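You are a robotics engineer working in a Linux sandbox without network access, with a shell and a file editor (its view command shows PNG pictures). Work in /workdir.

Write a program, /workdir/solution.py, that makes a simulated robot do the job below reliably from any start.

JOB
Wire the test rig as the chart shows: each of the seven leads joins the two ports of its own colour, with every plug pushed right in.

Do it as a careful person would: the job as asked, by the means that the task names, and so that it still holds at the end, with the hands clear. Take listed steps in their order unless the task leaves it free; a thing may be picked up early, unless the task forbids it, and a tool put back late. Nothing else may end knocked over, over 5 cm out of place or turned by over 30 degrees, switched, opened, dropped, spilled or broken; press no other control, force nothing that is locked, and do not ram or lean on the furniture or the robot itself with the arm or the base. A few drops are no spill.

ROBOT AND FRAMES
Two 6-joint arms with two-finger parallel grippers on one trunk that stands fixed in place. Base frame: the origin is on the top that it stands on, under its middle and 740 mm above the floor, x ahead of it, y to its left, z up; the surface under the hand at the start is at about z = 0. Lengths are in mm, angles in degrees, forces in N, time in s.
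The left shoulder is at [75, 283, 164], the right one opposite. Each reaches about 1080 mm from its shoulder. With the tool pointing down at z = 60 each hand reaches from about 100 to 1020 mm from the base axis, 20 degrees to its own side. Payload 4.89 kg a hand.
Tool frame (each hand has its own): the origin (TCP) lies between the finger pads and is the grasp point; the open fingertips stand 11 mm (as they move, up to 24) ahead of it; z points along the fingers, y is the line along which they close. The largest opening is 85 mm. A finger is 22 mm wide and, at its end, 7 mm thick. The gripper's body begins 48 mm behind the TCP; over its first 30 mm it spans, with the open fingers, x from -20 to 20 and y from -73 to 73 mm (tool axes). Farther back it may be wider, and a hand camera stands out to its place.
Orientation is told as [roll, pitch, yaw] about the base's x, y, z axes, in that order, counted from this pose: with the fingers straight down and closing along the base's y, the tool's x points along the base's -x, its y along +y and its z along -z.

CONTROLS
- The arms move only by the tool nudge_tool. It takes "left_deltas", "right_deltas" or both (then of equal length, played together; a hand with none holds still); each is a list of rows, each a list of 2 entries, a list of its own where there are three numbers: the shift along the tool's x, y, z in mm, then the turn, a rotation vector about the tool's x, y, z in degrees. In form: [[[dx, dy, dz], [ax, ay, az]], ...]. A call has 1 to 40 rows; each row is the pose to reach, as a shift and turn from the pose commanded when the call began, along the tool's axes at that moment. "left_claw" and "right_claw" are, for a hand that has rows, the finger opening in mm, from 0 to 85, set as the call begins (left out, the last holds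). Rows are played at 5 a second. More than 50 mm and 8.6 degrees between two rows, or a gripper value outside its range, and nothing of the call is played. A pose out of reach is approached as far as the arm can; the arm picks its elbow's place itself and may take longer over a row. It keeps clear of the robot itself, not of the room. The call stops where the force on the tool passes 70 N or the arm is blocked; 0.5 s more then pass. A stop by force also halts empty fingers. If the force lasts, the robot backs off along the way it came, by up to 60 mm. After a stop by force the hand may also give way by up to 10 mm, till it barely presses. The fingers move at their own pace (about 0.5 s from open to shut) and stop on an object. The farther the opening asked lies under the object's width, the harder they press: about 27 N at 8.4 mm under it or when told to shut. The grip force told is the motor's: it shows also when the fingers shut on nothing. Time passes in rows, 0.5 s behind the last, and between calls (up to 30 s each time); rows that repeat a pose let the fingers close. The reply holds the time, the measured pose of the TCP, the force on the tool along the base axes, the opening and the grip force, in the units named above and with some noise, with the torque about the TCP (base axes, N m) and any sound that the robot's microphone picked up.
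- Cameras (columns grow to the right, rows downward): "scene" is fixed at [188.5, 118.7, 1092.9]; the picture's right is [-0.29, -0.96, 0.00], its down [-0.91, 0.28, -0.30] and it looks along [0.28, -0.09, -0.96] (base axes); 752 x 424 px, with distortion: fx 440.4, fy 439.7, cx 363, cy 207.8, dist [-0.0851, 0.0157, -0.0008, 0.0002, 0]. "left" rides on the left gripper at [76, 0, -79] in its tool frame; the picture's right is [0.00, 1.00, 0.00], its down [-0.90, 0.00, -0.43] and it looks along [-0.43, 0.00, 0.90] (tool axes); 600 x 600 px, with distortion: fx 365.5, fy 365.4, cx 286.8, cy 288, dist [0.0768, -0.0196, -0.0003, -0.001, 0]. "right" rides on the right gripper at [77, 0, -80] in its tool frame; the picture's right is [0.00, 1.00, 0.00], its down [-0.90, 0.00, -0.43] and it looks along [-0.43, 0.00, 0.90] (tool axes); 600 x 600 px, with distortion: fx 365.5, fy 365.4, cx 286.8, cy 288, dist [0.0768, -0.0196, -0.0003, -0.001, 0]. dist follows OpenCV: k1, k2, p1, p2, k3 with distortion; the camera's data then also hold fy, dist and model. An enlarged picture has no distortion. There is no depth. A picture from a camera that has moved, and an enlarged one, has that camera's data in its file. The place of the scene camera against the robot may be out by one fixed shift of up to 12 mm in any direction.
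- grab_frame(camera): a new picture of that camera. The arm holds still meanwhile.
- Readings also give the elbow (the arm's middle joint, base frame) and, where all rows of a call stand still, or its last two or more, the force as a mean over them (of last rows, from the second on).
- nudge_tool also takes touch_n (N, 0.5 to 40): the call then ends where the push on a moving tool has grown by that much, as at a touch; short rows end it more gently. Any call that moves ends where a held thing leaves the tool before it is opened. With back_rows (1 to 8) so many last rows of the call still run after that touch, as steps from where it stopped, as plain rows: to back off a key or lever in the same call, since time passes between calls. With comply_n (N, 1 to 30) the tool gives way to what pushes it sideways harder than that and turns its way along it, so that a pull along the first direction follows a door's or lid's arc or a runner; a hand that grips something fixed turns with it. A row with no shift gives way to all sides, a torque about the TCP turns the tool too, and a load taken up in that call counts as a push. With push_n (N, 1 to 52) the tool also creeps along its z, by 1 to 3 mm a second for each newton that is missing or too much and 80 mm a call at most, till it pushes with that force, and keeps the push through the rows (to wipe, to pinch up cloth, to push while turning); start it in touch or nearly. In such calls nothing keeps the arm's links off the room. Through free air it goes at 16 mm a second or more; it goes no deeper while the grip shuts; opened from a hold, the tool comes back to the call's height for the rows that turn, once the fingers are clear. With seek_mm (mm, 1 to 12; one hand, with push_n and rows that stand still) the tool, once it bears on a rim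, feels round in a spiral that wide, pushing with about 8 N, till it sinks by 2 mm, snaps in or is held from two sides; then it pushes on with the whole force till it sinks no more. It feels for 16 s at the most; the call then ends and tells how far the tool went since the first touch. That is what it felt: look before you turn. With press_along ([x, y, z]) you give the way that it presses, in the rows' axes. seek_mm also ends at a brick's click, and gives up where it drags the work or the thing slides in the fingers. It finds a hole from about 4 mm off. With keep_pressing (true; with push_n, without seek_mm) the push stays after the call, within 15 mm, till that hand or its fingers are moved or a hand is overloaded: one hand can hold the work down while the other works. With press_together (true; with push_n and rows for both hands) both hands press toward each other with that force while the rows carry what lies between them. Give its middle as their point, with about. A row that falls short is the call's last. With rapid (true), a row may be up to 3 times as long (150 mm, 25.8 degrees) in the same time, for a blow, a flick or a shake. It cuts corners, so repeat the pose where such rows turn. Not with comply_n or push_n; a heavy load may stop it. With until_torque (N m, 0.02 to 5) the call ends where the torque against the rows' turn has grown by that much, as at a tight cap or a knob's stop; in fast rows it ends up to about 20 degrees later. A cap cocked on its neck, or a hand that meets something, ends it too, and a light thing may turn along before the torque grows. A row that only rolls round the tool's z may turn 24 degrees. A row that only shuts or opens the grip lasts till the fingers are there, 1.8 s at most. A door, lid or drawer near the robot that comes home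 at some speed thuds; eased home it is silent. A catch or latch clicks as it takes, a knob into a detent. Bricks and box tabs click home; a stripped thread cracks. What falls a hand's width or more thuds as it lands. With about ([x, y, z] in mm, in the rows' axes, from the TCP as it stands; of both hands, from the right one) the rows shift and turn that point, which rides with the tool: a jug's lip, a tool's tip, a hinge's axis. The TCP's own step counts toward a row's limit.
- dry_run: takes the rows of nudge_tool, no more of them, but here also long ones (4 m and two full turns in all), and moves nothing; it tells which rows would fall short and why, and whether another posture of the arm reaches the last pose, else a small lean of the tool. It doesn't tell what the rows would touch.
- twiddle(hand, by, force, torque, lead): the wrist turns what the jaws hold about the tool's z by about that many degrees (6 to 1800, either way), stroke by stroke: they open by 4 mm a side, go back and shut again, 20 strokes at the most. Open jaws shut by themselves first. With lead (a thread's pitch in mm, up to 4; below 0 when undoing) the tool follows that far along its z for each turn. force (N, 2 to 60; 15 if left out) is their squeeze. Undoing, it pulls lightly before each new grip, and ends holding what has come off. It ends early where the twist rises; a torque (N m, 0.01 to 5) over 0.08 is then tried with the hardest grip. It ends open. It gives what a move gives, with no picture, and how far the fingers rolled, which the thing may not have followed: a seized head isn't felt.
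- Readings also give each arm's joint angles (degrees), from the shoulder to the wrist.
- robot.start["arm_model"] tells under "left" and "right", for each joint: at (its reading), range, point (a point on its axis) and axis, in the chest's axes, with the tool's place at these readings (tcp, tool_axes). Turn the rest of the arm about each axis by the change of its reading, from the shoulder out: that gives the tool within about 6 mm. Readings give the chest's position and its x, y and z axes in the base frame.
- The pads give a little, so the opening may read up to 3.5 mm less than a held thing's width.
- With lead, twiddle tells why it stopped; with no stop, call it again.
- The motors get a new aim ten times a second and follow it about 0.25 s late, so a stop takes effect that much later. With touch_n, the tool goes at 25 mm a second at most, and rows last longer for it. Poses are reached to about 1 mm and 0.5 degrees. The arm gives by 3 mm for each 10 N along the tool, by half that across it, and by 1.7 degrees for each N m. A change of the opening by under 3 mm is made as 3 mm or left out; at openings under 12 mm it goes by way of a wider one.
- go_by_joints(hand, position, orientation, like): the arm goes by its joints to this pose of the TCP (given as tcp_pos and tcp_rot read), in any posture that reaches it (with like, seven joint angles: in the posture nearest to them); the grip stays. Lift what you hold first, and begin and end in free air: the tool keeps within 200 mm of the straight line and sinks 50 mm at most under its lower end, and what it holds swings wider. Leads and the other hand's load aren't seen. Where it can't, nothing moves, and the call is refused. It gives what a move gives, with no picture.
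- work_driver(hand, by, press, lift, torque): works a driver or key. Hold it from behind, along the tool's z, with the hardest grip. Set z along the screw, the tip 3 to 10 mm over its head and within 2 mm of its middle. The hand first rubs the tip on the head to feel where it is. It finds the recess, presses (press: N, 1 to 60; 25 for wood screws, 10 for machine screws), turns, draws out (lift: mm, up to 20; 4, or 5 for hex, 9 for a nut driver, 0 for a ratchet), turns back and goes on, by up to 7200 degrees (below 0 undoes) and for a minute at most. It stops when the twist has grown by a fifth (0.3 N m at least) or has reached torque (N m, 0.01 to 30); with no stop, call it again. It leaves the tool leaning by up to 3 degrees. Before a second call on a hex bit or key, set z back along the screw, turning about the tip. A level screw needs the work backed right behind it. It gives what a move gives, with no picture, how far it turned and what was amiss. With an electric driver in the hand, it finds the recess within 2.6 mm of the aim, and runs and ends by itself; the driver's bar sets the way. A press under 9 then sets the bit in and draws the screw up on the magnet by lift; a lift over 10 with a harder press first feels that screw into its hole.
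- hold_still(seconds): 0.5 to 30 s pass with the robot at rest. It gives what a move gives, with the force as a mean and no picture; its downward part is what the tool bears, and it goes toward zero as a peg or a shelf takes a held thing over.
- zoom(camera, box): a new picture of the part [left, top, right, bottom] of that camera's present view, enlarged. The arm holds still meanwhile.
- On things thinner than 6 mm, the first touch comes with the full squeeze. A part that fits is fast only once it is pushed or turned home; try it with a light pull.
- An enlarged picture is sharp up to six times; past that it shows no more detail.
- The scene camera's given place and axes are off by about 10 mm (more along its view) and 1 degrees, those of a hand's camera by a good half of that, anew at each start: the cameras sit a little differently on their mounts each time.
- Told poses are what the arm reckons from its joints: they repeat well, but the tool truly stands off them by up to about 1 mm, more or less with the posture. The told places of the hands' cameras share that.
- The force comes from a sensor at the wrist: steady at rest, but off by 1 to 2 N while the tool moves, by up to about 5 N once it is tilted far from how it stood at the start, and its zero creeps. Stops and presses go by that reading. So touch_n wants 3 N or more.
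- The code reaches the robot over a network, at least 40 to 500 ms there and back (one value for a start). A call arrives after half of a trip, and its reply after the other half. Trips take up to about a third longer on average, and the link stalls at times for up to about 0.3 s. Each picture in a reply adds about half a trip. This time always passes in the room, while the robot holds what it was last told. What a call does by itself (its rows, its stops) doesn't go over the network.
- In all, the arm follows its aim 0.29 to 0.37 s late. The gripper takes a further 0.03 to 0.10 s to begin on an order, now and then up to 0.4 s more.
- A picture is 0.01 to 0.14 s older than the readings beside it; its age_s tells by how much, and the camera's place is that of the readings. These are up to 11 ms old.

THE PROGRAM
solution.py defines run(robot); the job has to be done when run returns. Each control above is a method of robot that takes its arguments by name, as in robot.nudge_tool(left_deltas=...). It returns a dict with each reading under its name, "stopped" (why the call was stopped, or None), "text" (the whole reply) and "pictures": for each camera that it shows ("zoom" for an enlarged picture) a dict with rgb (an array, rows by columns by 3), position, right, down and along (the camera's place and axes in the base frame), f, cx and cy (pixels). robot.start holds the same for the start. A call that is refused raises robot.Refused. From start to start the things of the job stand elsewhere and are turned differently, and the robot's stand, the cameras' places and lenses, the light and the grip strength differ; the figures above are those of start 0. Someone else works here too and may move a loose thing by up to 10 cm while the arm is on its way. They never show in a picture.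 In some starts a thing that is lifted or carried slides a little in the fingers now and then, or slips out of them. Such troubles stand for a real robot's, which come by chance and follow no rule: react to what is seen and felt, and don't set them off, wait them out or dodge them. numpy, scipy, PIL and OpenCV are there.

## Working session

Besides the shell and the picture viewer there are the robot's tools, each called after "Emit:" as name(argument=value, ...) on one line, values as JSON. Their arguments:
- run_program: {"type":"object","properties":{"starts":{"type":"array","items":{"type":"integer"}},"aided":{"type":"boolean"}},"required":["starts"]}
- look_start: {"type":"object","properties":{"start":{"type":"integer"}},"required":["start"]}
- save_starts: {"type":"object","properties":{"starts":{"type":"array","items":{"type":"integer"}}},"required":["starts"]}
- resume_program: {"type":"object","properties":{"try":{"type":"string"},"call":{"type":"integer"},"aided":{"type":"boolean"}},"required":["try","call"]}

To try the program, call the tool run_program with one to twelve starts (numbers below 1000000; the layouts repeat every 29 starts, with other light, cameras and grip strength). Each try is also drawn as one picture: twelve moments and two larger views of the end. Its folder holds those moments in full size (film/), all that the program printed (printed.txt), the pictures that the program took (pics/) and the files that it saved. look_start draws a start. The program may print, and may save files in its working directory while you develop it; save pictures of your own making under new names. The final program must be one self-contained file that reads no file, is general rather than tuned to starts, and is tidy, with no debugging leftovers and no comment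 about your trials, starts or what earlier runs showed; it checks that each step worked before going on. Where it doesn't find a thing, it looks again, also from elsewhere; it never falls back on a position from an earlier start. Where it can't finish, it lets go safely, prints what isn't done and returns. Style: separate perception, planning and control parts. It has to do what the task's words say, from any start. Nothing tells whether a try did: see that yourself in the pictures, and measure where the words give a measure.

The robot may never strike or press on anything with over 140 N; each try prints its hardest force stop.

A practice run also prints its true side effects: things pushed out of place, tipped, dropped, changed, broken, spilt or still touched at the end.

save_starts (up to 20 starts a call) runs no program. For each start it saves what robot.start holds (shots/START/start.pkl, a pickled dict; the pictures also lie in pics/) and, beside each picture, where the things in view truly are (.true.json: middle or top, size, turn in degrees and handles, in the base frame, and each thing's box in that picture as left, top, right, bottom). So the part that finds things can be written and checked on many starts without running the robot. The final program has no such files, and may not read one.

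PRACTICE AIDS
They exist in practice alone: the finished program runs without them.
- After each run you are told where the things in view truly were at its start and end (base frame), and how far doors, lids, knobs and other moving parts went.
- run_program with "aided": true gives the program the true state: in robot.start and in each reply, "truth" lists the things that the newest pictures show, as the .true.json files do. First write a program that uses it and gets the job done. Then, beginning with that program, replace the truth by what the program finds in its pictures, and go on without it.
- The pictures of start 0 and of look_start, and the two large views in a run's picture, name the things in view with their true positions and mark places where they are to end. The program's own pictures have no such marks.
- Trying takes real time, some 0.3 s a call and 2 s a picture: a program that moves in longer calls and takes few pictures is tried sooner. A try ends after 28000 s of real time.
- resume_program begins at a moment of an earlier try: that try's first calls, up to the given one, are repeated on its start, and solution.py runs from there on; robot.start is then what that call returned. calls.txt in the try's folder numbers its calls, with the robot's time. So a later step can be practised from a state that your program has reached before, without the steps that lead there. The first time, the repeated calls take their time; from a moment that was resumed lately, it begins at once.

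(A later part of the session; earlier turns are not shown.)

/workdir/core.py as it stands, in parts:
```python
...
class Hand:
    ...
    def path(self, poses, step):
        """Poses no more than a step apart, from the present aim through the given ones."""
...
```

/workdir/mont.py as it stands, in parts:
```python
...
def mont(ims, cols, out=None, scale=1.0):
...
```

Emit:
run_program(starts=[145,146,147,148,149,150,151,152,153,154,155,156])

```text
start 145: the program ran to its end; ended at 1542 s after 573 calls; force stops 0; side effects: none; picture: runs/036_start145/film.png
truly, at the start (base frame, mm): purple rig lead middle [346.0, 410.0, 2.0]; purple rig plug middle [463.0, 443.0, 5.0], turned -90.0 degrees; purple rig plug middle [462.0, 377.0, 5.0], turned -90.0 degrees; black rig lead middle [342.0, 260.0, 3.0]; black rig plug middle [458.0, 296.0, 5.0], turned -88.0 degrees; black rig plug middle [460.0, 230.0, 5.0], turned -88.0 degrees; yellow rig lead middle [275.0, 161.0, 3.0]; yellow rig plug middle [397.0, 160.0, 6.0], turned -106.0 degrees; yellow rig plug middle [378.0, 96.0, 6.0], turned -106.0 degrees; white rig lead middle [336.0, 21.0, 3.0]; white rig plug middle [458.0, 26.0, 6.0], turned -103.0 degrees; white rig plug middle [442.0, -39.0, 6.0], turned -103.0 degrees; red rig lead middle [229.0, -114.0, 3.0]; red rig plug middle [339.0, -61.0, 6.0], turned -80.0 degrees; red rig plug middle [350.0, -126.0, 6.0], turned -80.0 degrees; blue rig lead middle [262.0, -222.0, 4.0]
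truly, at the end (base frame, mm): purple rig lead middle [391.0, 278.0, 26.0]; purple rig plug middle [496.0, 385.0, 42.0], turned -90.0 degrees; purple rig plug middle [496.0, 172.0, 42.0], turned -90.0 degrees; black rig lead middle [382.0, 256.0, 21.0]; black rig plug middle [496.0, 298.0, 42.0], turned -90.0 degrees; black rig plug middle [496.0, 214.0, 42.0], turned -90.0 degrees; yellow rig lead middle [385.0, 56.0, 21.0]; yellow rig plug middle [496.0, 130.0, 42.0], turned -90.0 degrees; yellow rig plug middle [496.0, -22.0, 42.0], turned -90.0 degrees; white rig lead middle [385.0, 15.0, 22.0]; white rig plug middle [496.0, 90.0, 42.0], turned -90.0 degrees; white rig plug middle [496.0, -62.0, 42.0], turned -90.0 degrees; red rig lead middle [385.0, -24.0, 22.0]; red rig plug middle [496.0, 50.0, 42.0], turned -90.0 degrees; red rig plug middle [496.0, -102.0, 41.0], turned -90.0 degrees; blue rig lead middle [382.0, -227.0, 21.0]
All seven leads are plugged in.

start 146: the program ran to its end; ended at 1299 s after 534 calls; force stops 0; side effects: none; picture: runs/036_start146/film.png
truly, at the start (base frame, mm): purple rig lead middle [344.0, 427.0, 2.0]; purple rig plug middle [448.0, 490.0, 5.0], turned -75.0 degrees; purple rig plug middle [465.0, 426.0, 5.0], turned -75.0 degrees; black rig lead middle [287.0, 317.0, 3.0]; black rig plug middle [401.0, 358.0, 5.0], turned -86.0 degrees; black rig plug middle [406.0, 292.0, 5.0], turned -86.0 degrees; yellow rig lead middle [316.0, 179.0, 3.0]; yellow rig plug middle [421.0, 241.0, 6.0], turned -75.0 degrees; yellow rig plug middle [437.0, 177.0, 6.0], turned -75.0 degrees; white rig lead middle [307.0, 79.0, 3.0]; white rig plug middle [423.0, 117.0, 6.0], turned -88.0 degrees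; white rig plug middle [426.0, 51.0, 6.0], turned -88.0 degrees; red rig lead middle [252.0, 48.0, 4.0]; red rig plug middle [367.0, 87.0, 6.0], turned -87.0 degrees; red rig plug middle [371.0, 21.0, 6.0], turned -87.0 degrees; blue rig lead middle [204.0, -102.0, 3.0]
truly, at the end (base frame, mm): purple rig lead middle [391.0, 380.0, 26.0]; purple rig plug middle [496.0, 485.0, 42.0], turned -90.0 degrees; purple rig plug middle [496.0, 272.0, 42.0], turned -90.0 degrees; black rig lead middle [382.0, 350.0, 22.0]; black rig plug middle [496.0, 398.0, 42.0], turned -90.0 degrees; black rig plug middle [496.0, 314.0, 42.0], turned -90.0 degrees; yellow rig lead middle [385.0, 155.0, 23.0]; yellow rig plug middle [496.0, 230.0, 42.0], turned -90.0 degrees; yellow rig plug middle [496.0, 78.0, 42.0], turned -90.0 degrees; white rig lead middle [385.0, 118.0, 22.0]; white rig plug middle [496.0, 190.0, 42.0], turned -90.0 degrees; white rig plug middle [496.0, 38.0, 42.0], turned -90.0 degrees; red rig lead middle [385.0, 71.0, 22.0]; red rig plug middle [496.0, 150.0, 42.0], turned -90.0 degrees; red rig plug middle [496.0, -2.0, 42.0], turned -90.0 degrees; blue rig lead middle [382.0, -135.0, 22.0]
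All seven leads are plugged in.

start 147: the program ran to its end; ended at 1440 s after 574 calls; force stops 0; side effects: none; picture: runs/036_start147/film.png
truly, at the start (base frame, mm): purple rig lead middle [299.0, 477.0, 2.0]; purple rig plug middle [416.0, 508.0, 5.0], turned -91.0 degrees; purple rig plug middle [415.0, 442.0, 5.0], turned -91.0 degrees; black rig lead middle [277.0, 291.0, 3.0]; black rig plug middle [394.0, 323.0, 5.0], turned -90.0 degrees; black rig plug middle [394.0, 257.0, 5.0], turned -96.0 degrees; yellow rig lead middle [260.0, 131.0, 3.0]; yellow rig plug middle [378.0, 161.0, 6.0], turned -92.0 degrees; yellow rig plug middle [376.0, 95.0, 6.0], turned -92.0 degrees; white rig lead middle [167.0, 212.0, 3.0]; white rig plug middle [279.0, 203.0, 6.0], turned -109.0 degrees; white rig plug middle [280.0, 155.0, 6.0], turned -114.0 degrees; red rig lead middle [171.0, 6.0, 3.0]; red rig plug middle [287.0, 39.0, 6.0], turned -89.0 degrees; red rig plug middle [289.0, -26.0, 6.0], turned -94.0 degrees; blue rig lead middle [249.0, -82.0, 3.0]
truly, at the end (base frame, mm): purple rig lead middle [341.0, 379.0, 26.0]; purple rig plug middle [446.0, 485.0, 42.0], turned -90.0 degrees; purple rig plug middle [446.0, 272.0, 42.0], turned -90.0 degrees; black rig lead middle [331.0, 357.0, 21.0]; black rig plug middle [446.0, 398.0, 42.0], turned -90.0 degrees; black rig plug middle [446.0, 314.0, 42.0], turned -90.0 degrees; yellow rig lead middle [335.0, 155.0, 21.0]; yellow rig plug middle [446.0, 230.0, 42.0], turned -90.0 degrees; yellow rig plug middle [446.0, 78.0, 42.0], turned -90.0 degrees; white rig lead middle [335.0, 107.0, 24.0]; white rig plug middle [446.0, 190.0, 42.0], turned -90.0 degrees; white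 rig plug middle [446.0, 38.0, 42.0], turned -90.0 degrees; red rig lead middle [335.0, 73.0, 22.0]; red rig plug middle [446.0, 150.0, 42.0], turned -90.0 degrees; red rig plug middle [446.0, -2.0, 42.0], turned -90.0 degrees; blue rig lead middle [332.0, -128.0, 21.0]
setback: a finger landed on something
All seven leads are plugged in.

start 148: the program ran to its end; ended at 1755 s after 679 calls; force stops 0; side effects: none; picture: runs/036_start148/film.png
truly, at the start (base frame, mm): purple rig lead middle [207.0, 277.0, 2.0]; purple rig plug middle [308.0, 344.0, 5.0], turned -72.0 degrees; purple rig plug middle [328.0, 282.0, 5.0], turned -72.0 degrees; black rig lead middle [362.0, 343.0, 5.0]; black rig plug middle [474.0, 304.0, 5.0], turned -124.0 degrees; black rig plug middle [438.0, 249.0, 5.0], turned -124.0 degrees; yellow rig lead middle [276.0, 166.0, 3.0]; yellow rig plug middle [397.0, 185.0, 6.0], turned -97.0 degrees; yellow rig plug middle [388.0, 119.0, 6.0], turned -97.0 degrees; white rig lead middle [342.0, 40.0, 3.0]; white rig plug middle [456.0, 84.0, 6.0], turned -85.0 degrees; white rig plug middle [462.0, 18.0, 6.0], turned -85.0 degrees; red rig lead middle [217.0, -4.0, 4.0]; red rig plug middle [335.0, 30.0, 6.0], turned -91.0 degrees; red rig plug middle [335.0, -37.0, 6.0], turned -89.0 degrees; blue rig lead middle [332.0, -77.0, 3.0]
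truly, at the end (base frame, mm): purple rig lead middle [391.0, 328.0, 23.0]; purple rig plug middle [496.0, 435.0, 42.0], turned -90.0 degrees; purple rig plug middle [496.0, 222.0, 42.0], turned -91.0 degrees; black rig lead middle [388.0, 316.0, 18.0]; black rig plug middle [496.0, 348.0, 42.0], turned -90.0 degrees; black rig plug middle [496.0, 264.0, 42.0], turned -90.0 degrees; yellow rig lead middle [385.0, 107.0, 21.0]; yellow rig plug middle [496.0, 180.0, 42.0], turned -90.0 degrees; yellow rig plug middle [496.0, 28.0, 42.0], turned -90.0 degrees; white rig lead middle [385.0, 64.0, 22.0]; white rig plug middle [496.0, 140.0, 42.0], turned -90.0 degrees; white rig plug middle [496.0, -12.0, 42.0], turned -90.0 degrees; red rig lead middle [388.0, 5.0, 23.0]; red rig plug middle [496.0, 100.0, 42.0], turned -90.0 degrees; red rig plug middle [496.0, -52.0, 42.0], turned -90.0 degrees; blue rig lead middle [404.0, -131.0, 26.0]
setback: stopped in row 9 (right hand): the held thing left the tool; the commanded pose is now the measured one
setback: no plug lies there
setback: a finger landed on something
setback: a finger landed on something
All seven leads are plugged in.

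start 149: the program ran to its end; ended at 1298 s after 547 calls; force stops 0; side effects: none; picture: runs/036_start149/film.png
truly, at the start (base frame, mm): purple rig lead middle [335.0, 384.0, 2.0]; purple rig plug middle [453.0, 415.0, 5.0], turned -91.0 degrees; purple rig plug middle [451.0, 349.0, 5.0], turned -91.0 degrees; black rig lead middle [287.0, 225.0, 3.0]; black rig plug middle [387.0, 293.0, 5.0], turned -71.0 degrees; black rig plug middle [408.0, 231.0, 5.0], turned -71.0 degrees; yellow rig lead middle [281.0, 142.0, 3.0]; yellow rig plug middle [392.0, 193.0, 6.0], turned -81.0 degrees; yellow rig plug middle [402.0, 128.0, 6.0], turned -81.0 degrees; white rig lead middle [320.0, 8.0, 3.0]; white rig plug middle [413.0, 63.0, 6.0], turned -58.0 degrees; white rig plug middle [448.0, 6.0, 6.0], turned -58.0 degrees; red rig lead middle [243.0, -54.0, 3.0]; red rig plug middle [363.0, -33.0, 6.0], turned -96.0 degrees; red rig plug middle [356.0, -99.0, 6.0], turned -96.0 degrees; blue rig lead middle [360.0, -179.0, 3.0]
truly, at the end (base frame, mm): purple rig lead middle [391.0, 329.0, 25.0]; purple rig plug middle [496.0, 435.0, 42.0], turned -90.0 degrees; purple rig plug middle [496.0, 222.0, 42.0], turned -90.0 degrees; black rig lead middle [383.0, 293.0, 21.0]; black rig plug middle [496.0, 348.0, 42.0], turned -90.0 degrees; black rig plug middle [496.0, 264.0, 42.0], turned -90.0 degrees; yellow rig lead middle [385.0, 101.0, 22.0]; yellow rig plug middle [496.0, 180.0, 42.0], turned -90.0 degrees; yellow rig plug middle [496.0, 28.0, 42.0], turned -90.0 degrees; white rig lead middle [389.0, 87.0, 23.0]; white rig plug middle [496.0, 140.0, 42.0], turned -90.0 degrees; white rig plug middle [496.0, -12.0, 42.0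], turned -90.0 degrees; red rig lead middle [385.0, 26.0, 23.0]; red rig plug middle [496.0, 100.0, 42.0], turned -90.0 degrees; red rig plug middle [496.0, -52.0, 42.0], turned -90.0 degrees; blue rig lead middle [382.0, -188.0, 22.0]
All seven leads are plugged in.

start 150: the program ran to its end; ended at 1986 s after 698 calls; force stops 0; side effects: none; picture: runs/036_start150/film.png
truly, at the start (base frame, mm): purple rig lead middle [265.0, 398.0, 2.0]; purple rig plug middle [383.0, 370.0, 5.0], turned -119.0 degrees; purple rig plug middle [351.0, 312.0, 5.0], turned -119.0 degrees; black rig lead middle [267.0, 187.0, 3.0]; black rig plug middle [386.0, 211.0, 5.0], turned -94.0 degrees; black rig plug middle [381.0, 145.0, 5.0], turned -94.0 degrees; yellow rig lead middle [274.0, 148.0, 3.0]; yellow rig plug middle [393.0, 176.0, 6.0], turned -92.0 degrees; yellow rig plug middle [390.0, 110.0, 6.0], turned -92.0 degrees; white rig lead middle [250.0, -82.0, 3.0]; white rig plug middle [342.0, -2.0, 6.0], turned -64.0 degrees; white rig plug middle [370.0, -61.0, 6.0], turned -64.0 degrees; red rig lead middle [219.0, -187.0, 3.0]; red rig plug middle [316.0, -114.0, 6.0], turned -69.0 degrees; red rig plug middle [340.0, -175.0, 6.0], turned -69.0 degrees; blue rig lead middle [267.0, -332.0, 3.0]
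truly, at the end (base frame, mm): purple rig lead middle [342.0, 229.0, 21.0]; purple rig plug middle [446.0, 335.0, 42.0], turned -89.0 degrees; purple rig plug middle [446.0, 122.0, 42.0], turned -90.0 degrees; black rig lead middle [343.0, 173.0, 21.0]; black rig plug middle [446.0, 248.0, 42.0], turned -90.0 degrees; black rig plug middle [446.0, 164.0, 43.0], turned -90.0 degrees; yellow rig lead middle [335.0, 4.0, 21.0]; yellow rig plug middle [446.0, 80.0, 42.0], turned -91.0 degrees; yellow rig plug middle [446.0, -72.0, 42.0], turned -90.0 degrees; white rig lead middle [375.0, 24.0, 29.0]; white rig plug middle [446.0, 41.0, 42.0], turned -92.0 degrees; white rig plug middle [446.0, -112.0, 42.0], turned -91.0 degrees; red rig lead middle [336.0, -74.0, 21.0]; red rig plug middle [446.0, 0.0, 42.0], turned -90.0 degrees; red rig plug middle [446.0, -152.0, 42.0], turned -90.0 degrees; blue rig lead middle [332.0, -286.0, 22.0]
setback: stopped in row 12 (left hand): the force on the tool changed by as much as was asked; the commanded pose now lies on the row's line, as far along as the tool got
setback: no plug lies there
setback: a finger landed on something
All seven leads are plugged in.

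start 151: the program ran to its end; ended at 2019 s after 719 calls; force stops 0; side effects: none; picture: runs/036_start151/film.png
truly, at the start (base frame, mm): purple rig lead middle [287.0, 335.0, 3.0]; purple rig plug middle [399.0, 386.0, 5.0], turned -79.0 degrees; purple rig plug middle [406.0, 323.0, 5.0], turned -82.0 degrees; black rig lead middle [261.0, 264.0, 4.0]; black rig plug middle [376.0, 278.0, 5.0], turned -103.0 degrees; black rig plug middle [378.0, 216.0, 5.0], turned -99.0 degrees; yellow rig lead middle [286.0, 86.0, 5.0]; yellow rig plug middle [396.0, 136.0, 6.0], turned -82.0 degrees; yellow rig plug middle [405.0, 70.0, 6.0], turned -82.0 degrees; white rig lead middle [198.0, 116.0, 3.0]; white rig plug middle [320.0, 120.0, 6.0], turned -104.0 degrees; white rig plug middle [305.0, 56.0, 6.0], turned -104.0 degrees; red rig lead middle [236.0, -76.0, 3.0]; red rig plug middle [358.0, -78.0, 6.0], turned -107.0 degrees; red rig plug middle [339.0, -141.0, 6.0], turned -107.0 degrees; blue rig lead middle [162.0, -194.0, 3.0]
truly, at the end (base frame, mm): purple rig lead middle [342.0, 279.0, 22.0]; purple rig plug middle [446.0, 385.0, 42.0], turned -90.0 degrees; purple rig plug middle [446.0, 172.0, 42.0], turned -90.0 degrees; black rig lead middle [337.0, 240.0, 19.0]; black rig plug middle [446.0, 298.0, 42.0], turned -89.0 degrees; black rig plug middle [446.0, 214.0, 42.0], turned -90.0 degrees; yellow rig lead middle [338.0, 41.0, 23.0]; yellow rig plug middle [446.0, 130.0, 42.0], turned -90.0 degrees; yellow rig plug middle [446.0, -22.0, 42.0], turned -90.0 degrees; white rig lead middle [347.0, 21.0, 25.0]; white rig plug middle [446.0, -62.0, 42.0], turned -90.0 degrees; white rig plug middle [446.0, 90.0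, 42.0], turned -90.0 degrees; red rig lead middle [335.0, -27.0, 22.0]; red rig plug middle [446.0, 50.0, 42.0], turned -90.0 degrees; red rig plug middle [446.0, -102.0, 42.0], turned -90.0 degrees; blue rig lead middle [332.0, -235.0, 21.0]
setback: the fingers shut on nothing
setback: the fingers shut on nothing
setback: the fingers shut on nothing
All seven leads are plugged in.

start 152: the program ran to its end; ended at 1548 s after 615 calls; force stops 0; side effects: none; picture: runs/036_start152/film.png
truly, at the start (base frame, mm): purple rig lead middle [251.0, 429.0, 2.0]; purple rig plug middle [367.0, 393.0, 5.0], turned -123.0 degrees; purple rig plug middle [331.0, 338.0, 5.0], turned -123.0 degrees; black rig lead middle [322.0, 294.0, 6.0]; black rig plug middle [430.0, 342.0, 5.0], turned -80.0 degrees; black rig plug middle [442.0, 277.0, 5.0], turned -80.0 degrees; yellow rig lead middle [329.0, 212.0, 3.0]; yellow rig plug middle [450.0, 231.0, 6.0], turned -97.0 degrees; yellow rig plug middle [442.0, 166.0, 6.0], turned -97.0 degrees; white rig lead middle [329.0, 113.0, 3.0]; white rig plug middle [449.0, 134.0, 6.0], turned -96.0 degrees; white rig plug middle [442.0, 69.0, 6.0], turned -95.0 degrees; red rig lead middle [249.0, 80.0, 4.0]; red rig plug middle [365.0, 111.0, 6.0], turned -89.0 degrees; red rig plug middle [367.0, 46.0, 6.0], turned -93.0 degrees; blue rig lead middle [221.0, -151.0, 3.0]
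truly, at the end (base frame, mm): purple rig lead middle [392.0, 378.0, 23.0]; purple rig plug middle [496.0, 485.0, 42.0], turned -89.0 degrees; purple rig plug middle [495.0, 271.0, 43.0], turned -88.0 degrees; black rig lead middle [387.0, 359.0, 20.0]; black rig plug middle [496.0, 398.0, 42.0], turned -90.0 degrees; black rig plug middle [496.0, 314.0, 42.0], turned -90.0 degrees; yellow rig lead middle [385.0, 157.0, 24.0]; yellow rig plug middle [496.0, 230.0, 42.0], turned -90.0 degrees; yellow rig plug middle [496.0, 78.0, 42.0], turned -90.0 degrees; white rig lead middle [386.0, 105.0, 22.0]; white rig plug middle [496.0, 190.0, 42.0], turned -90.0 degrees; white rig plug middle [496.0, 38.0, 42.0], turned -90.0 degrees; red rig lead middle [387.0, 90.0, 23.0]; red rig plug middle [496.0, 150.0, 42.0], turned -91.0 degrees; red rig plug middle [496.0, -2.0, 42.0], turned -91.0 degrees; blue rig lead middle [382.0, -128.0, 21.0]
setback: a finger landed on something
setback: a finger landed on something
All seven leads are plugged in.

start 153: the program ran to its end; ended at 1348 s after 549 calls; force stops 0; side effects: none; picture: runs/036_start153/film.png
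truly, at the start (base frame, mm): purple rig lead middle [294.0, 277.0, 2.0]; purple rig plug middle [405.0, 327.0, 5.0], turned -82.0 degrees; purple rig plug middle [415.0, 261.0, 5.0], turned -82.0 degrees; black rig lead middle [293.0, 174.0, 4.0]; black rig plug middle [406.0, 214.0, 5.0], turned -87.0 degrees; black rig plug middle [414.0, 148.0, 5.0], turned -87.0 degrees; yellow rig lead middle [290.0, 164.0, 3.0]; yellow rig plug middle [419.0, 182.0, 6.0], turned -97.0 degrees; yellow rig plug middle [394.0, 117.0, 6.0], turned -92.0 degrees; white rig lead middle [262.0, -77.0, 3.0]; white rig plug middle [368.0, -18.0, 6.0], turned -76.0 degrees; white rig plug middle [384.0, -82.0, 6.0], turned -76.0 degrees; red rig lead middle [314.0, -191.0, 3.0]; red rig plug middle [427.0, -144.0, 6.0], turned -83.0 degrees; red rig plug middle [435.0, -210.0, 6.0], turned -83.0 degrees; blue rig lead middle [323.0, -285.0, 3.0]
truly, at the end (base frame, mm): purple rig lead middle [392.0, 229.0, 22.0]; purple rig plug middle [496.0, 335.0, 42.0], turned -90.0 degrees; purple rig plug middle [496.0, 122.0, 42.0], turned -90.0 degrees; black rig lead middle [402.0, 156.0, 23.0]; black rig plug middle [496.0, 248.0, 42.0], turned -89.0 degrees; black rig plug middle [496.0, 164.0, 42.0], turned -90.0 degrees; yellow rig lead middle [387.0, 20.0, 22.0]; yellow rig plug middle [496.0, 80.0, 42.0], turned -90.0 degrees; yellow rig plug middle [496.0, -72.0, 42.0], turned -91.0 degrees; white rig lead middle [385.0, -36.0, 21.0]; white rig plug middle [496.0, 40.0, 42.0], turned -90.0 degrees; white rig plug middle [496.0, -112.0, 42.0], turned -90.0 degrees; red rig lead middle [385.0, -75.0, 22.0]; red rig plug middle [496.0, 0.0, 42.0], turned -90.0 degrees; red rig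 plug middle [496.0, -152.0, 42.0], turned -91.0 degrees; blue rig lead middle [382.0, -278.0, 21.0]
All seven leads are plugged in.

start 154: the program ran to its end; ended at 1829 s after 641 calls; force stops 0; side effects: none; picture: runs/036_start154/film.png
truly, at the start (base frame, mm): purple rig lead middle [290.0, 366.0, 2.0]; purple rig plug middle [394.0, 428.0, 5.0], turned -75.0 degrees; purple rig plug middle [411.0, 364.0, 5.0], turned -75.0 degrees; black rig lead middle [258.0, 277.0, 3.0]; black rig plug middle [373.0, 317.0, 5.0], turned -87.0 degrees; black rig plug middle [377.0, 251.0, 5.0], turned -86.0 degrees; yellow rig lead middle [292.0, 246.0, 4.0]; yellow rig plug middle [408.0, 284.0, 6.0], turned -88.0 degrees; yellow rig plug middle [411.0, 218.0, 6.0], turned -87.0 degrees; white rig lead middle [287.0, 132.0, 3.0]; white rig plug middle [409.0, 137.0, 6.0], turned -103.0 degrees; white rig plug middle [394.0, 73.0, 6.0], turned -103.0 degrees; red rig lead middle [282.0, -63.0, 3.0]; red rig plug middle [387.0, -9.0, 6.0], turned -81.0 degrees; red rig plug middle [407.0, -72.0, 6.0], turned -79.0 degrees; blue rig lead middle [216.0, -94.0, 4.0]
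truly, at the end (base frame, mm): purple rig lead middle [341.0, 329.0, 25.0]; purple rig plug middle [446.0, 435.0, 42.0], turned -90.0 degrees; purple rig plug middle [446.0, 222.0, 42.0], turned -90.0 degrees; black rig lead middle [335.0, 288.0, 20.0]; black rig plug middle [446.0, 347.0, 42.0], turned -87.0 degrees; black rig plug middle [446.0, 264.0, 42.0], turned -90.0 degrees; yellow rig lead middle [359.0, 83.0, 29.0]; yellow rig plug middle [446.0, 179.0, 42.0], turned -88.0 degrees; yellow rig plug middle [446.0, 28.0, 42.0], turned -91.0 degrees; white rig lead middle [385.0, -3.0, 34.0]; white rig plug middle [446.0, 139.0, 42.0], turned -87.0 degrees; white rig plug middle [446.0, -13.0, 42.0], turned -88.0 degrees; red rig lead middle [336.0, 14.0, 20.0]; red rig plug middle [446.0, 100.0, 42.0], turned -89.0 degrees; red rig plug middle [446.0, -52.0, 42.0], turned -90.0 degrees; blue rig lead middle [339.0, -156.0, 20.0]
setback: the fingers shut on nothing
setback: stopped in row 19 (right hand): the force on the tool changed by as much as was asked; the commanded pose now lies on the row's line, as far along as the tool got
All seven leads are plugged in.

start 155: the program ran to its end; ended at 1380 s after 559 calls; force stops 0; side effects: none; picture: runs/036_start155/film.png
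truly, at the start (base frame, mm): purple rig lead middle [225.0, 245.0, 3.0]; purple rig plug middle [329.0, 306.0, 5.0], turned -78.0 degrees; purple rig plug middle [346.0, 248.0, 5.0], turned -76.0 degrees; black rig lead middle [336.0, 256.0, 3.0]; black rig plug middle [453.0, 290.0, 5.0], turned -90.0 degrees; black rig plug middle [453.0, 224.0, 5.0], turned -90.0 degrees; yellow rig lead middle [348.0, 126.0, 3.0]; yellow rig plug middle [468.0, 146.0, 6.0], turned -97.0 degrees; yellow rig plug middle [461.0, 81.0, 6.0], turned -95.0 degrees; white rig lead middle [255.0, 125.0, 4.0]; white rig plug middle [384.0, 98.0, 6.0], turned -109.0 degrees; white rig plug middle [338.0, 58.0, 6.0], turned -107.0 degrees; red rig lead middle [273.0, -11.0, 3.0]; red rig plug middle [395.0, -7.0, 6.0], turned -104.0 degrees; red rig plug middle [379.0, -71.0, 6.0], turned -104.0 degrees; blue rig lead middle [356.0, -250.0, 3.0]
truly, at the end (base frame, mm): purple rig lead middle [391.0, 280.0, 26.0]; purple rig plug middle [496.0, 385.0, 42.0], turned -90.0 degrees; purple rig plug middle [496.0, 172.0, 42.0], turned -91.0 degrees; black rig lead middle [382.0, 251.0, 21.0]; black rig plug middle [496.0, 298.0, 42.0], turned -90.0 degrees; black rig plug middle [496.0, 214.0, 42.0], turned -90.0 degrees; yellow rig lead middle [385.0, 56.0, 22.0]; yellow rig plug middle [496.0, 130.0, 42.0], turned -90.0 degrees; yellow rig plug middle [496.0, -22.0, 42.0], turned -90.0 degrees; white rig lead middle [387.0, 25.0, 23.0]; white rig plug middle [496.0, 90.0, 42.0], turned -91.0 degrees; white rig plug middle [496.0, -62.0, 42.0], turned -90.0 degrees; red rig lead middle [385.0, -27.0, 21.0]; red rig plug middle [496.0, 50.0, 42.0], turned -90.0 degrees; red rig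 plug middle [496.0, -102.0, 42.0], turned -90.0 degrees; blue rig lead middle [382.0, -228.0, 21.0]
setback: stopped in row 9 (left hand): the held thing left the tool; the commanded pose is now the measured one
All seven leads are plugged in.

start 156: the program ran to its end; ended at 1462 s after 532 calls; force stops 0; side effects: none; picture: runs/036_start156/film.png
truly, at the start (base frame, mm): purple rig lead middle [245.0, 423.0, 2.0]; purple rig plug middle [365.0, 403.0, 5.0], turned -115.0 degrees; purple rig plug middle [337.0, 343.0, 5.0], turned -115.0 degrees; black rig lead middle [286.0, 284.0, 4.0]; black rig plug middle [400.0, 314.0, 5.0], turned -90.0 degrees; black rig plug middle [406.0, 259.0, 5.0], turned -91.0 degrees; yellow rig lead middle [321.0, 272.0, 4.0]; yellow rig plug middle [442.0, 281.0, 6.0], turned -102.0 degrees; yellow rig plug middle [429.0, 216.0, 6.0], turned -98.0 degrees; white rig lead middle [252.0, 138.0, 3.0]; white rig plug middle [372.0, 160.0, 6.0], turned -95.0 degrees; white rig plug middle [366.0, 95.0, 6.0], turned -95.0 degrees; red rig lead middle [234.0, -5.0, 3.0]; red rig plug middle [340.0, 55.0, 6.0], turned -76.0 degrees; red rig plug middle [356.0, -9.0, 6.0], turned -76.0 degrees; blue rig lead middle [244.0, -164.0, 3.0]
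truly, at the end (base frame, mm): purple rig lead middle [391.0, 328.0, 24.0]; purple rig plug middle [496.0, 435.0, 42.0], turned -90.0 degrees; purple rig plug middle [496.0, 222.0, 42.0], turned -90.0 degrees; black rig lead middle [382.0, 315.0, 22.0]; black rig plug middle [496.0, 348.0, 42.0], turned -90.0 degrees; black rig plug middle [496.0, 264.0, 42.0], turned -90.0 degrees; yellow rig lead middle [408.0, 121.0, 35.0]; yellow rig plug middle [496.0, 180.0, 42.0], turned -90.0 degrees; yellow rig plug middle [496.0, 29.0, 43.0], turned -92.0 degrees; white rig lead middle [384.0, 66.0, 23.0]; white rig plug middle [496.0, 140.0, 42.0], turned -90.0 degrees; white rig plug middle [496.0, -12.0, 42.0], turned -90.0 degrees; red rig lead middle [385.0, 23.0, 21.0]; red rig plug middle [496.0, 100.0, 42.0], turned -90.0 degrees; red rig plug middle [496.0, -52.0, 42.0], turned -90.0 degrees; blue rig lead middle [382.0, -178.0, 22.0]
All seven leads are plugged in.
```

```bash
cd /workdir && ls runs/036_start152/ && ls runs/036_start152/pics | tail -32 | tr '\n' ' '; cat runs/036_start152/pics/$(ls runs/036_start152/pics | grep json | tail -1); tail -40 runs/036_start152/calls.txt | tr '\n' ';'; cat mont.py | head -20
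```

```text
calls.txt
film
film.png
pics
printed.txt
solution.py
624_zoom.json 624_zoom.png 629_zoom.json 629_zoom.png 639_zoom.json 639_zoom.png 641_zoom.json 641_zoom.png 644_zoom.json 644_zoom.png 646_zoom.json 646_zoom.png 648_zoom.json 648_zoom.png 651_zoom.json 651_zoom.png 653_zoom.json 653_zoom.png 657_zoom.json 657_zoom.png 660_zoom.json 660_zoom.png 662_zoom.json 662_zoom.png 664_zoom.json 664_zoom.png 666_zoom.json 666_zoom.png 668_zoom.json 668_zoom.png 670_zoom.json 670_zoom.png {"position": [381.4, 485.5, 142.2], "right": [-0.0027, 1.0, -0.0007], "down": [0.7364, 0.0025, 0.6766], "along": [0.6766, 0.0013, -0.7364], "f": 1458.0, "cx": 332.4, "cy": 195.1, "age_s": 0.041}576 1353.5 s nudge_tool;577 1370.8 s nudge_tool;578 1372.1 s nudge_tool;579 1373.4 s nudge_tool;580 1374.5 s nudge_tool;581 1375.6 s nudge_tool;582 1378.2 s nudge_tool;583 1388.8 s nudge_tool;584 1395.0 s nudge_tool;585 1395.1 s zoom;586 1400.7 s nudge_tool;587 1400.8 s zoom;588 1405.9 s nudge_tool;589 1406.0 s zoom;590 1409.3 s nudge_tool;591 1409.4 s zoom;592 1412.4 s nudge_tool;593 1412.5 s zoom;594 1426.7 s nudge_tool;595 1446.2 s nudge_tool;596 1446.3 s zoom;597 1449.5 s nudge_tool;598 1449.6 s zoom;599 1468.3 s nudge_tool;600 1487.4 s nudge_tool;601 1487.5 s zoom;602 1507.4 s nudge_tool;603 1521.2 s nudge_tool;604 1521.3 s zoom;605 1524.5 s nudge_tool;606 1524.6 s zoom;607 1527.8 s nudge_tool;608 1527.9 s zoom;609 1531.2 s nudge_tool;610 1531.3 s zoom;611 1536.0 s nudge_tool;612 1536.1 s zoom;613 1540.8 s nudge_tool;614 1540.8 s zoom;615 1548.1 s nudge_tool;import sys, cv2, numpy as np
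def mont(ims, cols, out=None, scale=1.0):
    ims=[cv2.imread(i) if isinstance(i,str) else i for i in ims]
    if scale!=1: ims=[cv2.resize(i,None,fx=scale,fy=scale,interpolation=cv2.INTER_AREA if scale<1 else cv2.INTER_CUBIC) for i in ims]
    h=max(i.shape[0] for i in ims); w=max(i.shape[1] for i in ims)
    rows=(len(ims)+cols-1)//cols
    M=np.zeros((rows*h,cols*w,3),np.uint8)
    for k,i in enumerate(ims):
        if i.ndim==2: i=cv2.cvtColor(i,cv2.COLOR_GRAY2BGR)
        M[k//cols*h:k//cols*h+i.shape[0],k%cols*w:k%cols*w+i.shape[1]]=i
    if out: cv2.imwrite(out,M)
    return M
if __name__=='__main__':
    mont(sys.argv[4:],int(sys.argv[2]),sys.argv[1],float(sys.argv[3]))
```

```bash
cd /workdir && cat > verify2.py <<'EOF'
# last close-ups of the blue and green ports (first four of the final round), for clean runs
import sys,glob,json,cv2,numpy as np
from mont import mont
def finals(d):
    Z=[(f,json.load(open(f))) for f in sorted(glob.glob(d+'/pics/*_zoom.json'),key=lambda f:int(f.split('/')[-1].split('_')[0]))]
    out=[]
    for f,j in Z[::-1]:
        y=j['position'][1]
        if abs(j['position'][2]-142)>8: continue
        if out and abs(out[-1][1]-y)<15: continue
        if out and y>out[-1][1]: break
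        out.append((f[:-4]+'png',y))
        if len(out)==14: break
    return out[::-1]
def tile(f,t,s):
    im=cv2.resize((255*(cv2.imread(f)/255.)**0.7).astype(np.uint8),(s,s),interpolation=cv2.INTER_AREA); cv2.putText(im,t,(3,s-5),0,0.5,(0,255,255),1); return im
if __name__=='__main__':
    ims=[]
    for d in sys.argv[1:]:
        F=finals(d); print(d,len(F),end='; ')
        ims+=[tile(f,d.split('start')[1],190) for f,y in F[:4]]
    mont(ims,8,'v/a.png')
EOF
python3 verify2.py runs/036_start*; python3 - <<'EOF'
import sys; sys.path.insert(0,'/workdir')
from verify2 import *
ims=[]
for d in ('152','146'):
    F=finals('/workdir/runs/036_start'+d); ims+=[tile(F[k][0],d+' y%.0f'%F[k][1],420) for k in (10,13)]
mont(ims,4,'/workdir/v/b.png')
EOF
```

```text
runs/036_start145 14; runs/036_start146 14; runs/036_start147 14; runs/036_start148 14; runs/036_start149 14; runs/036_start150 14; runs/036_start151 14; runs/036_start152 14; runs/036_start153 14; runs/036_start154 14; runs/036_start155 14; runs/036_start156 14; 
```

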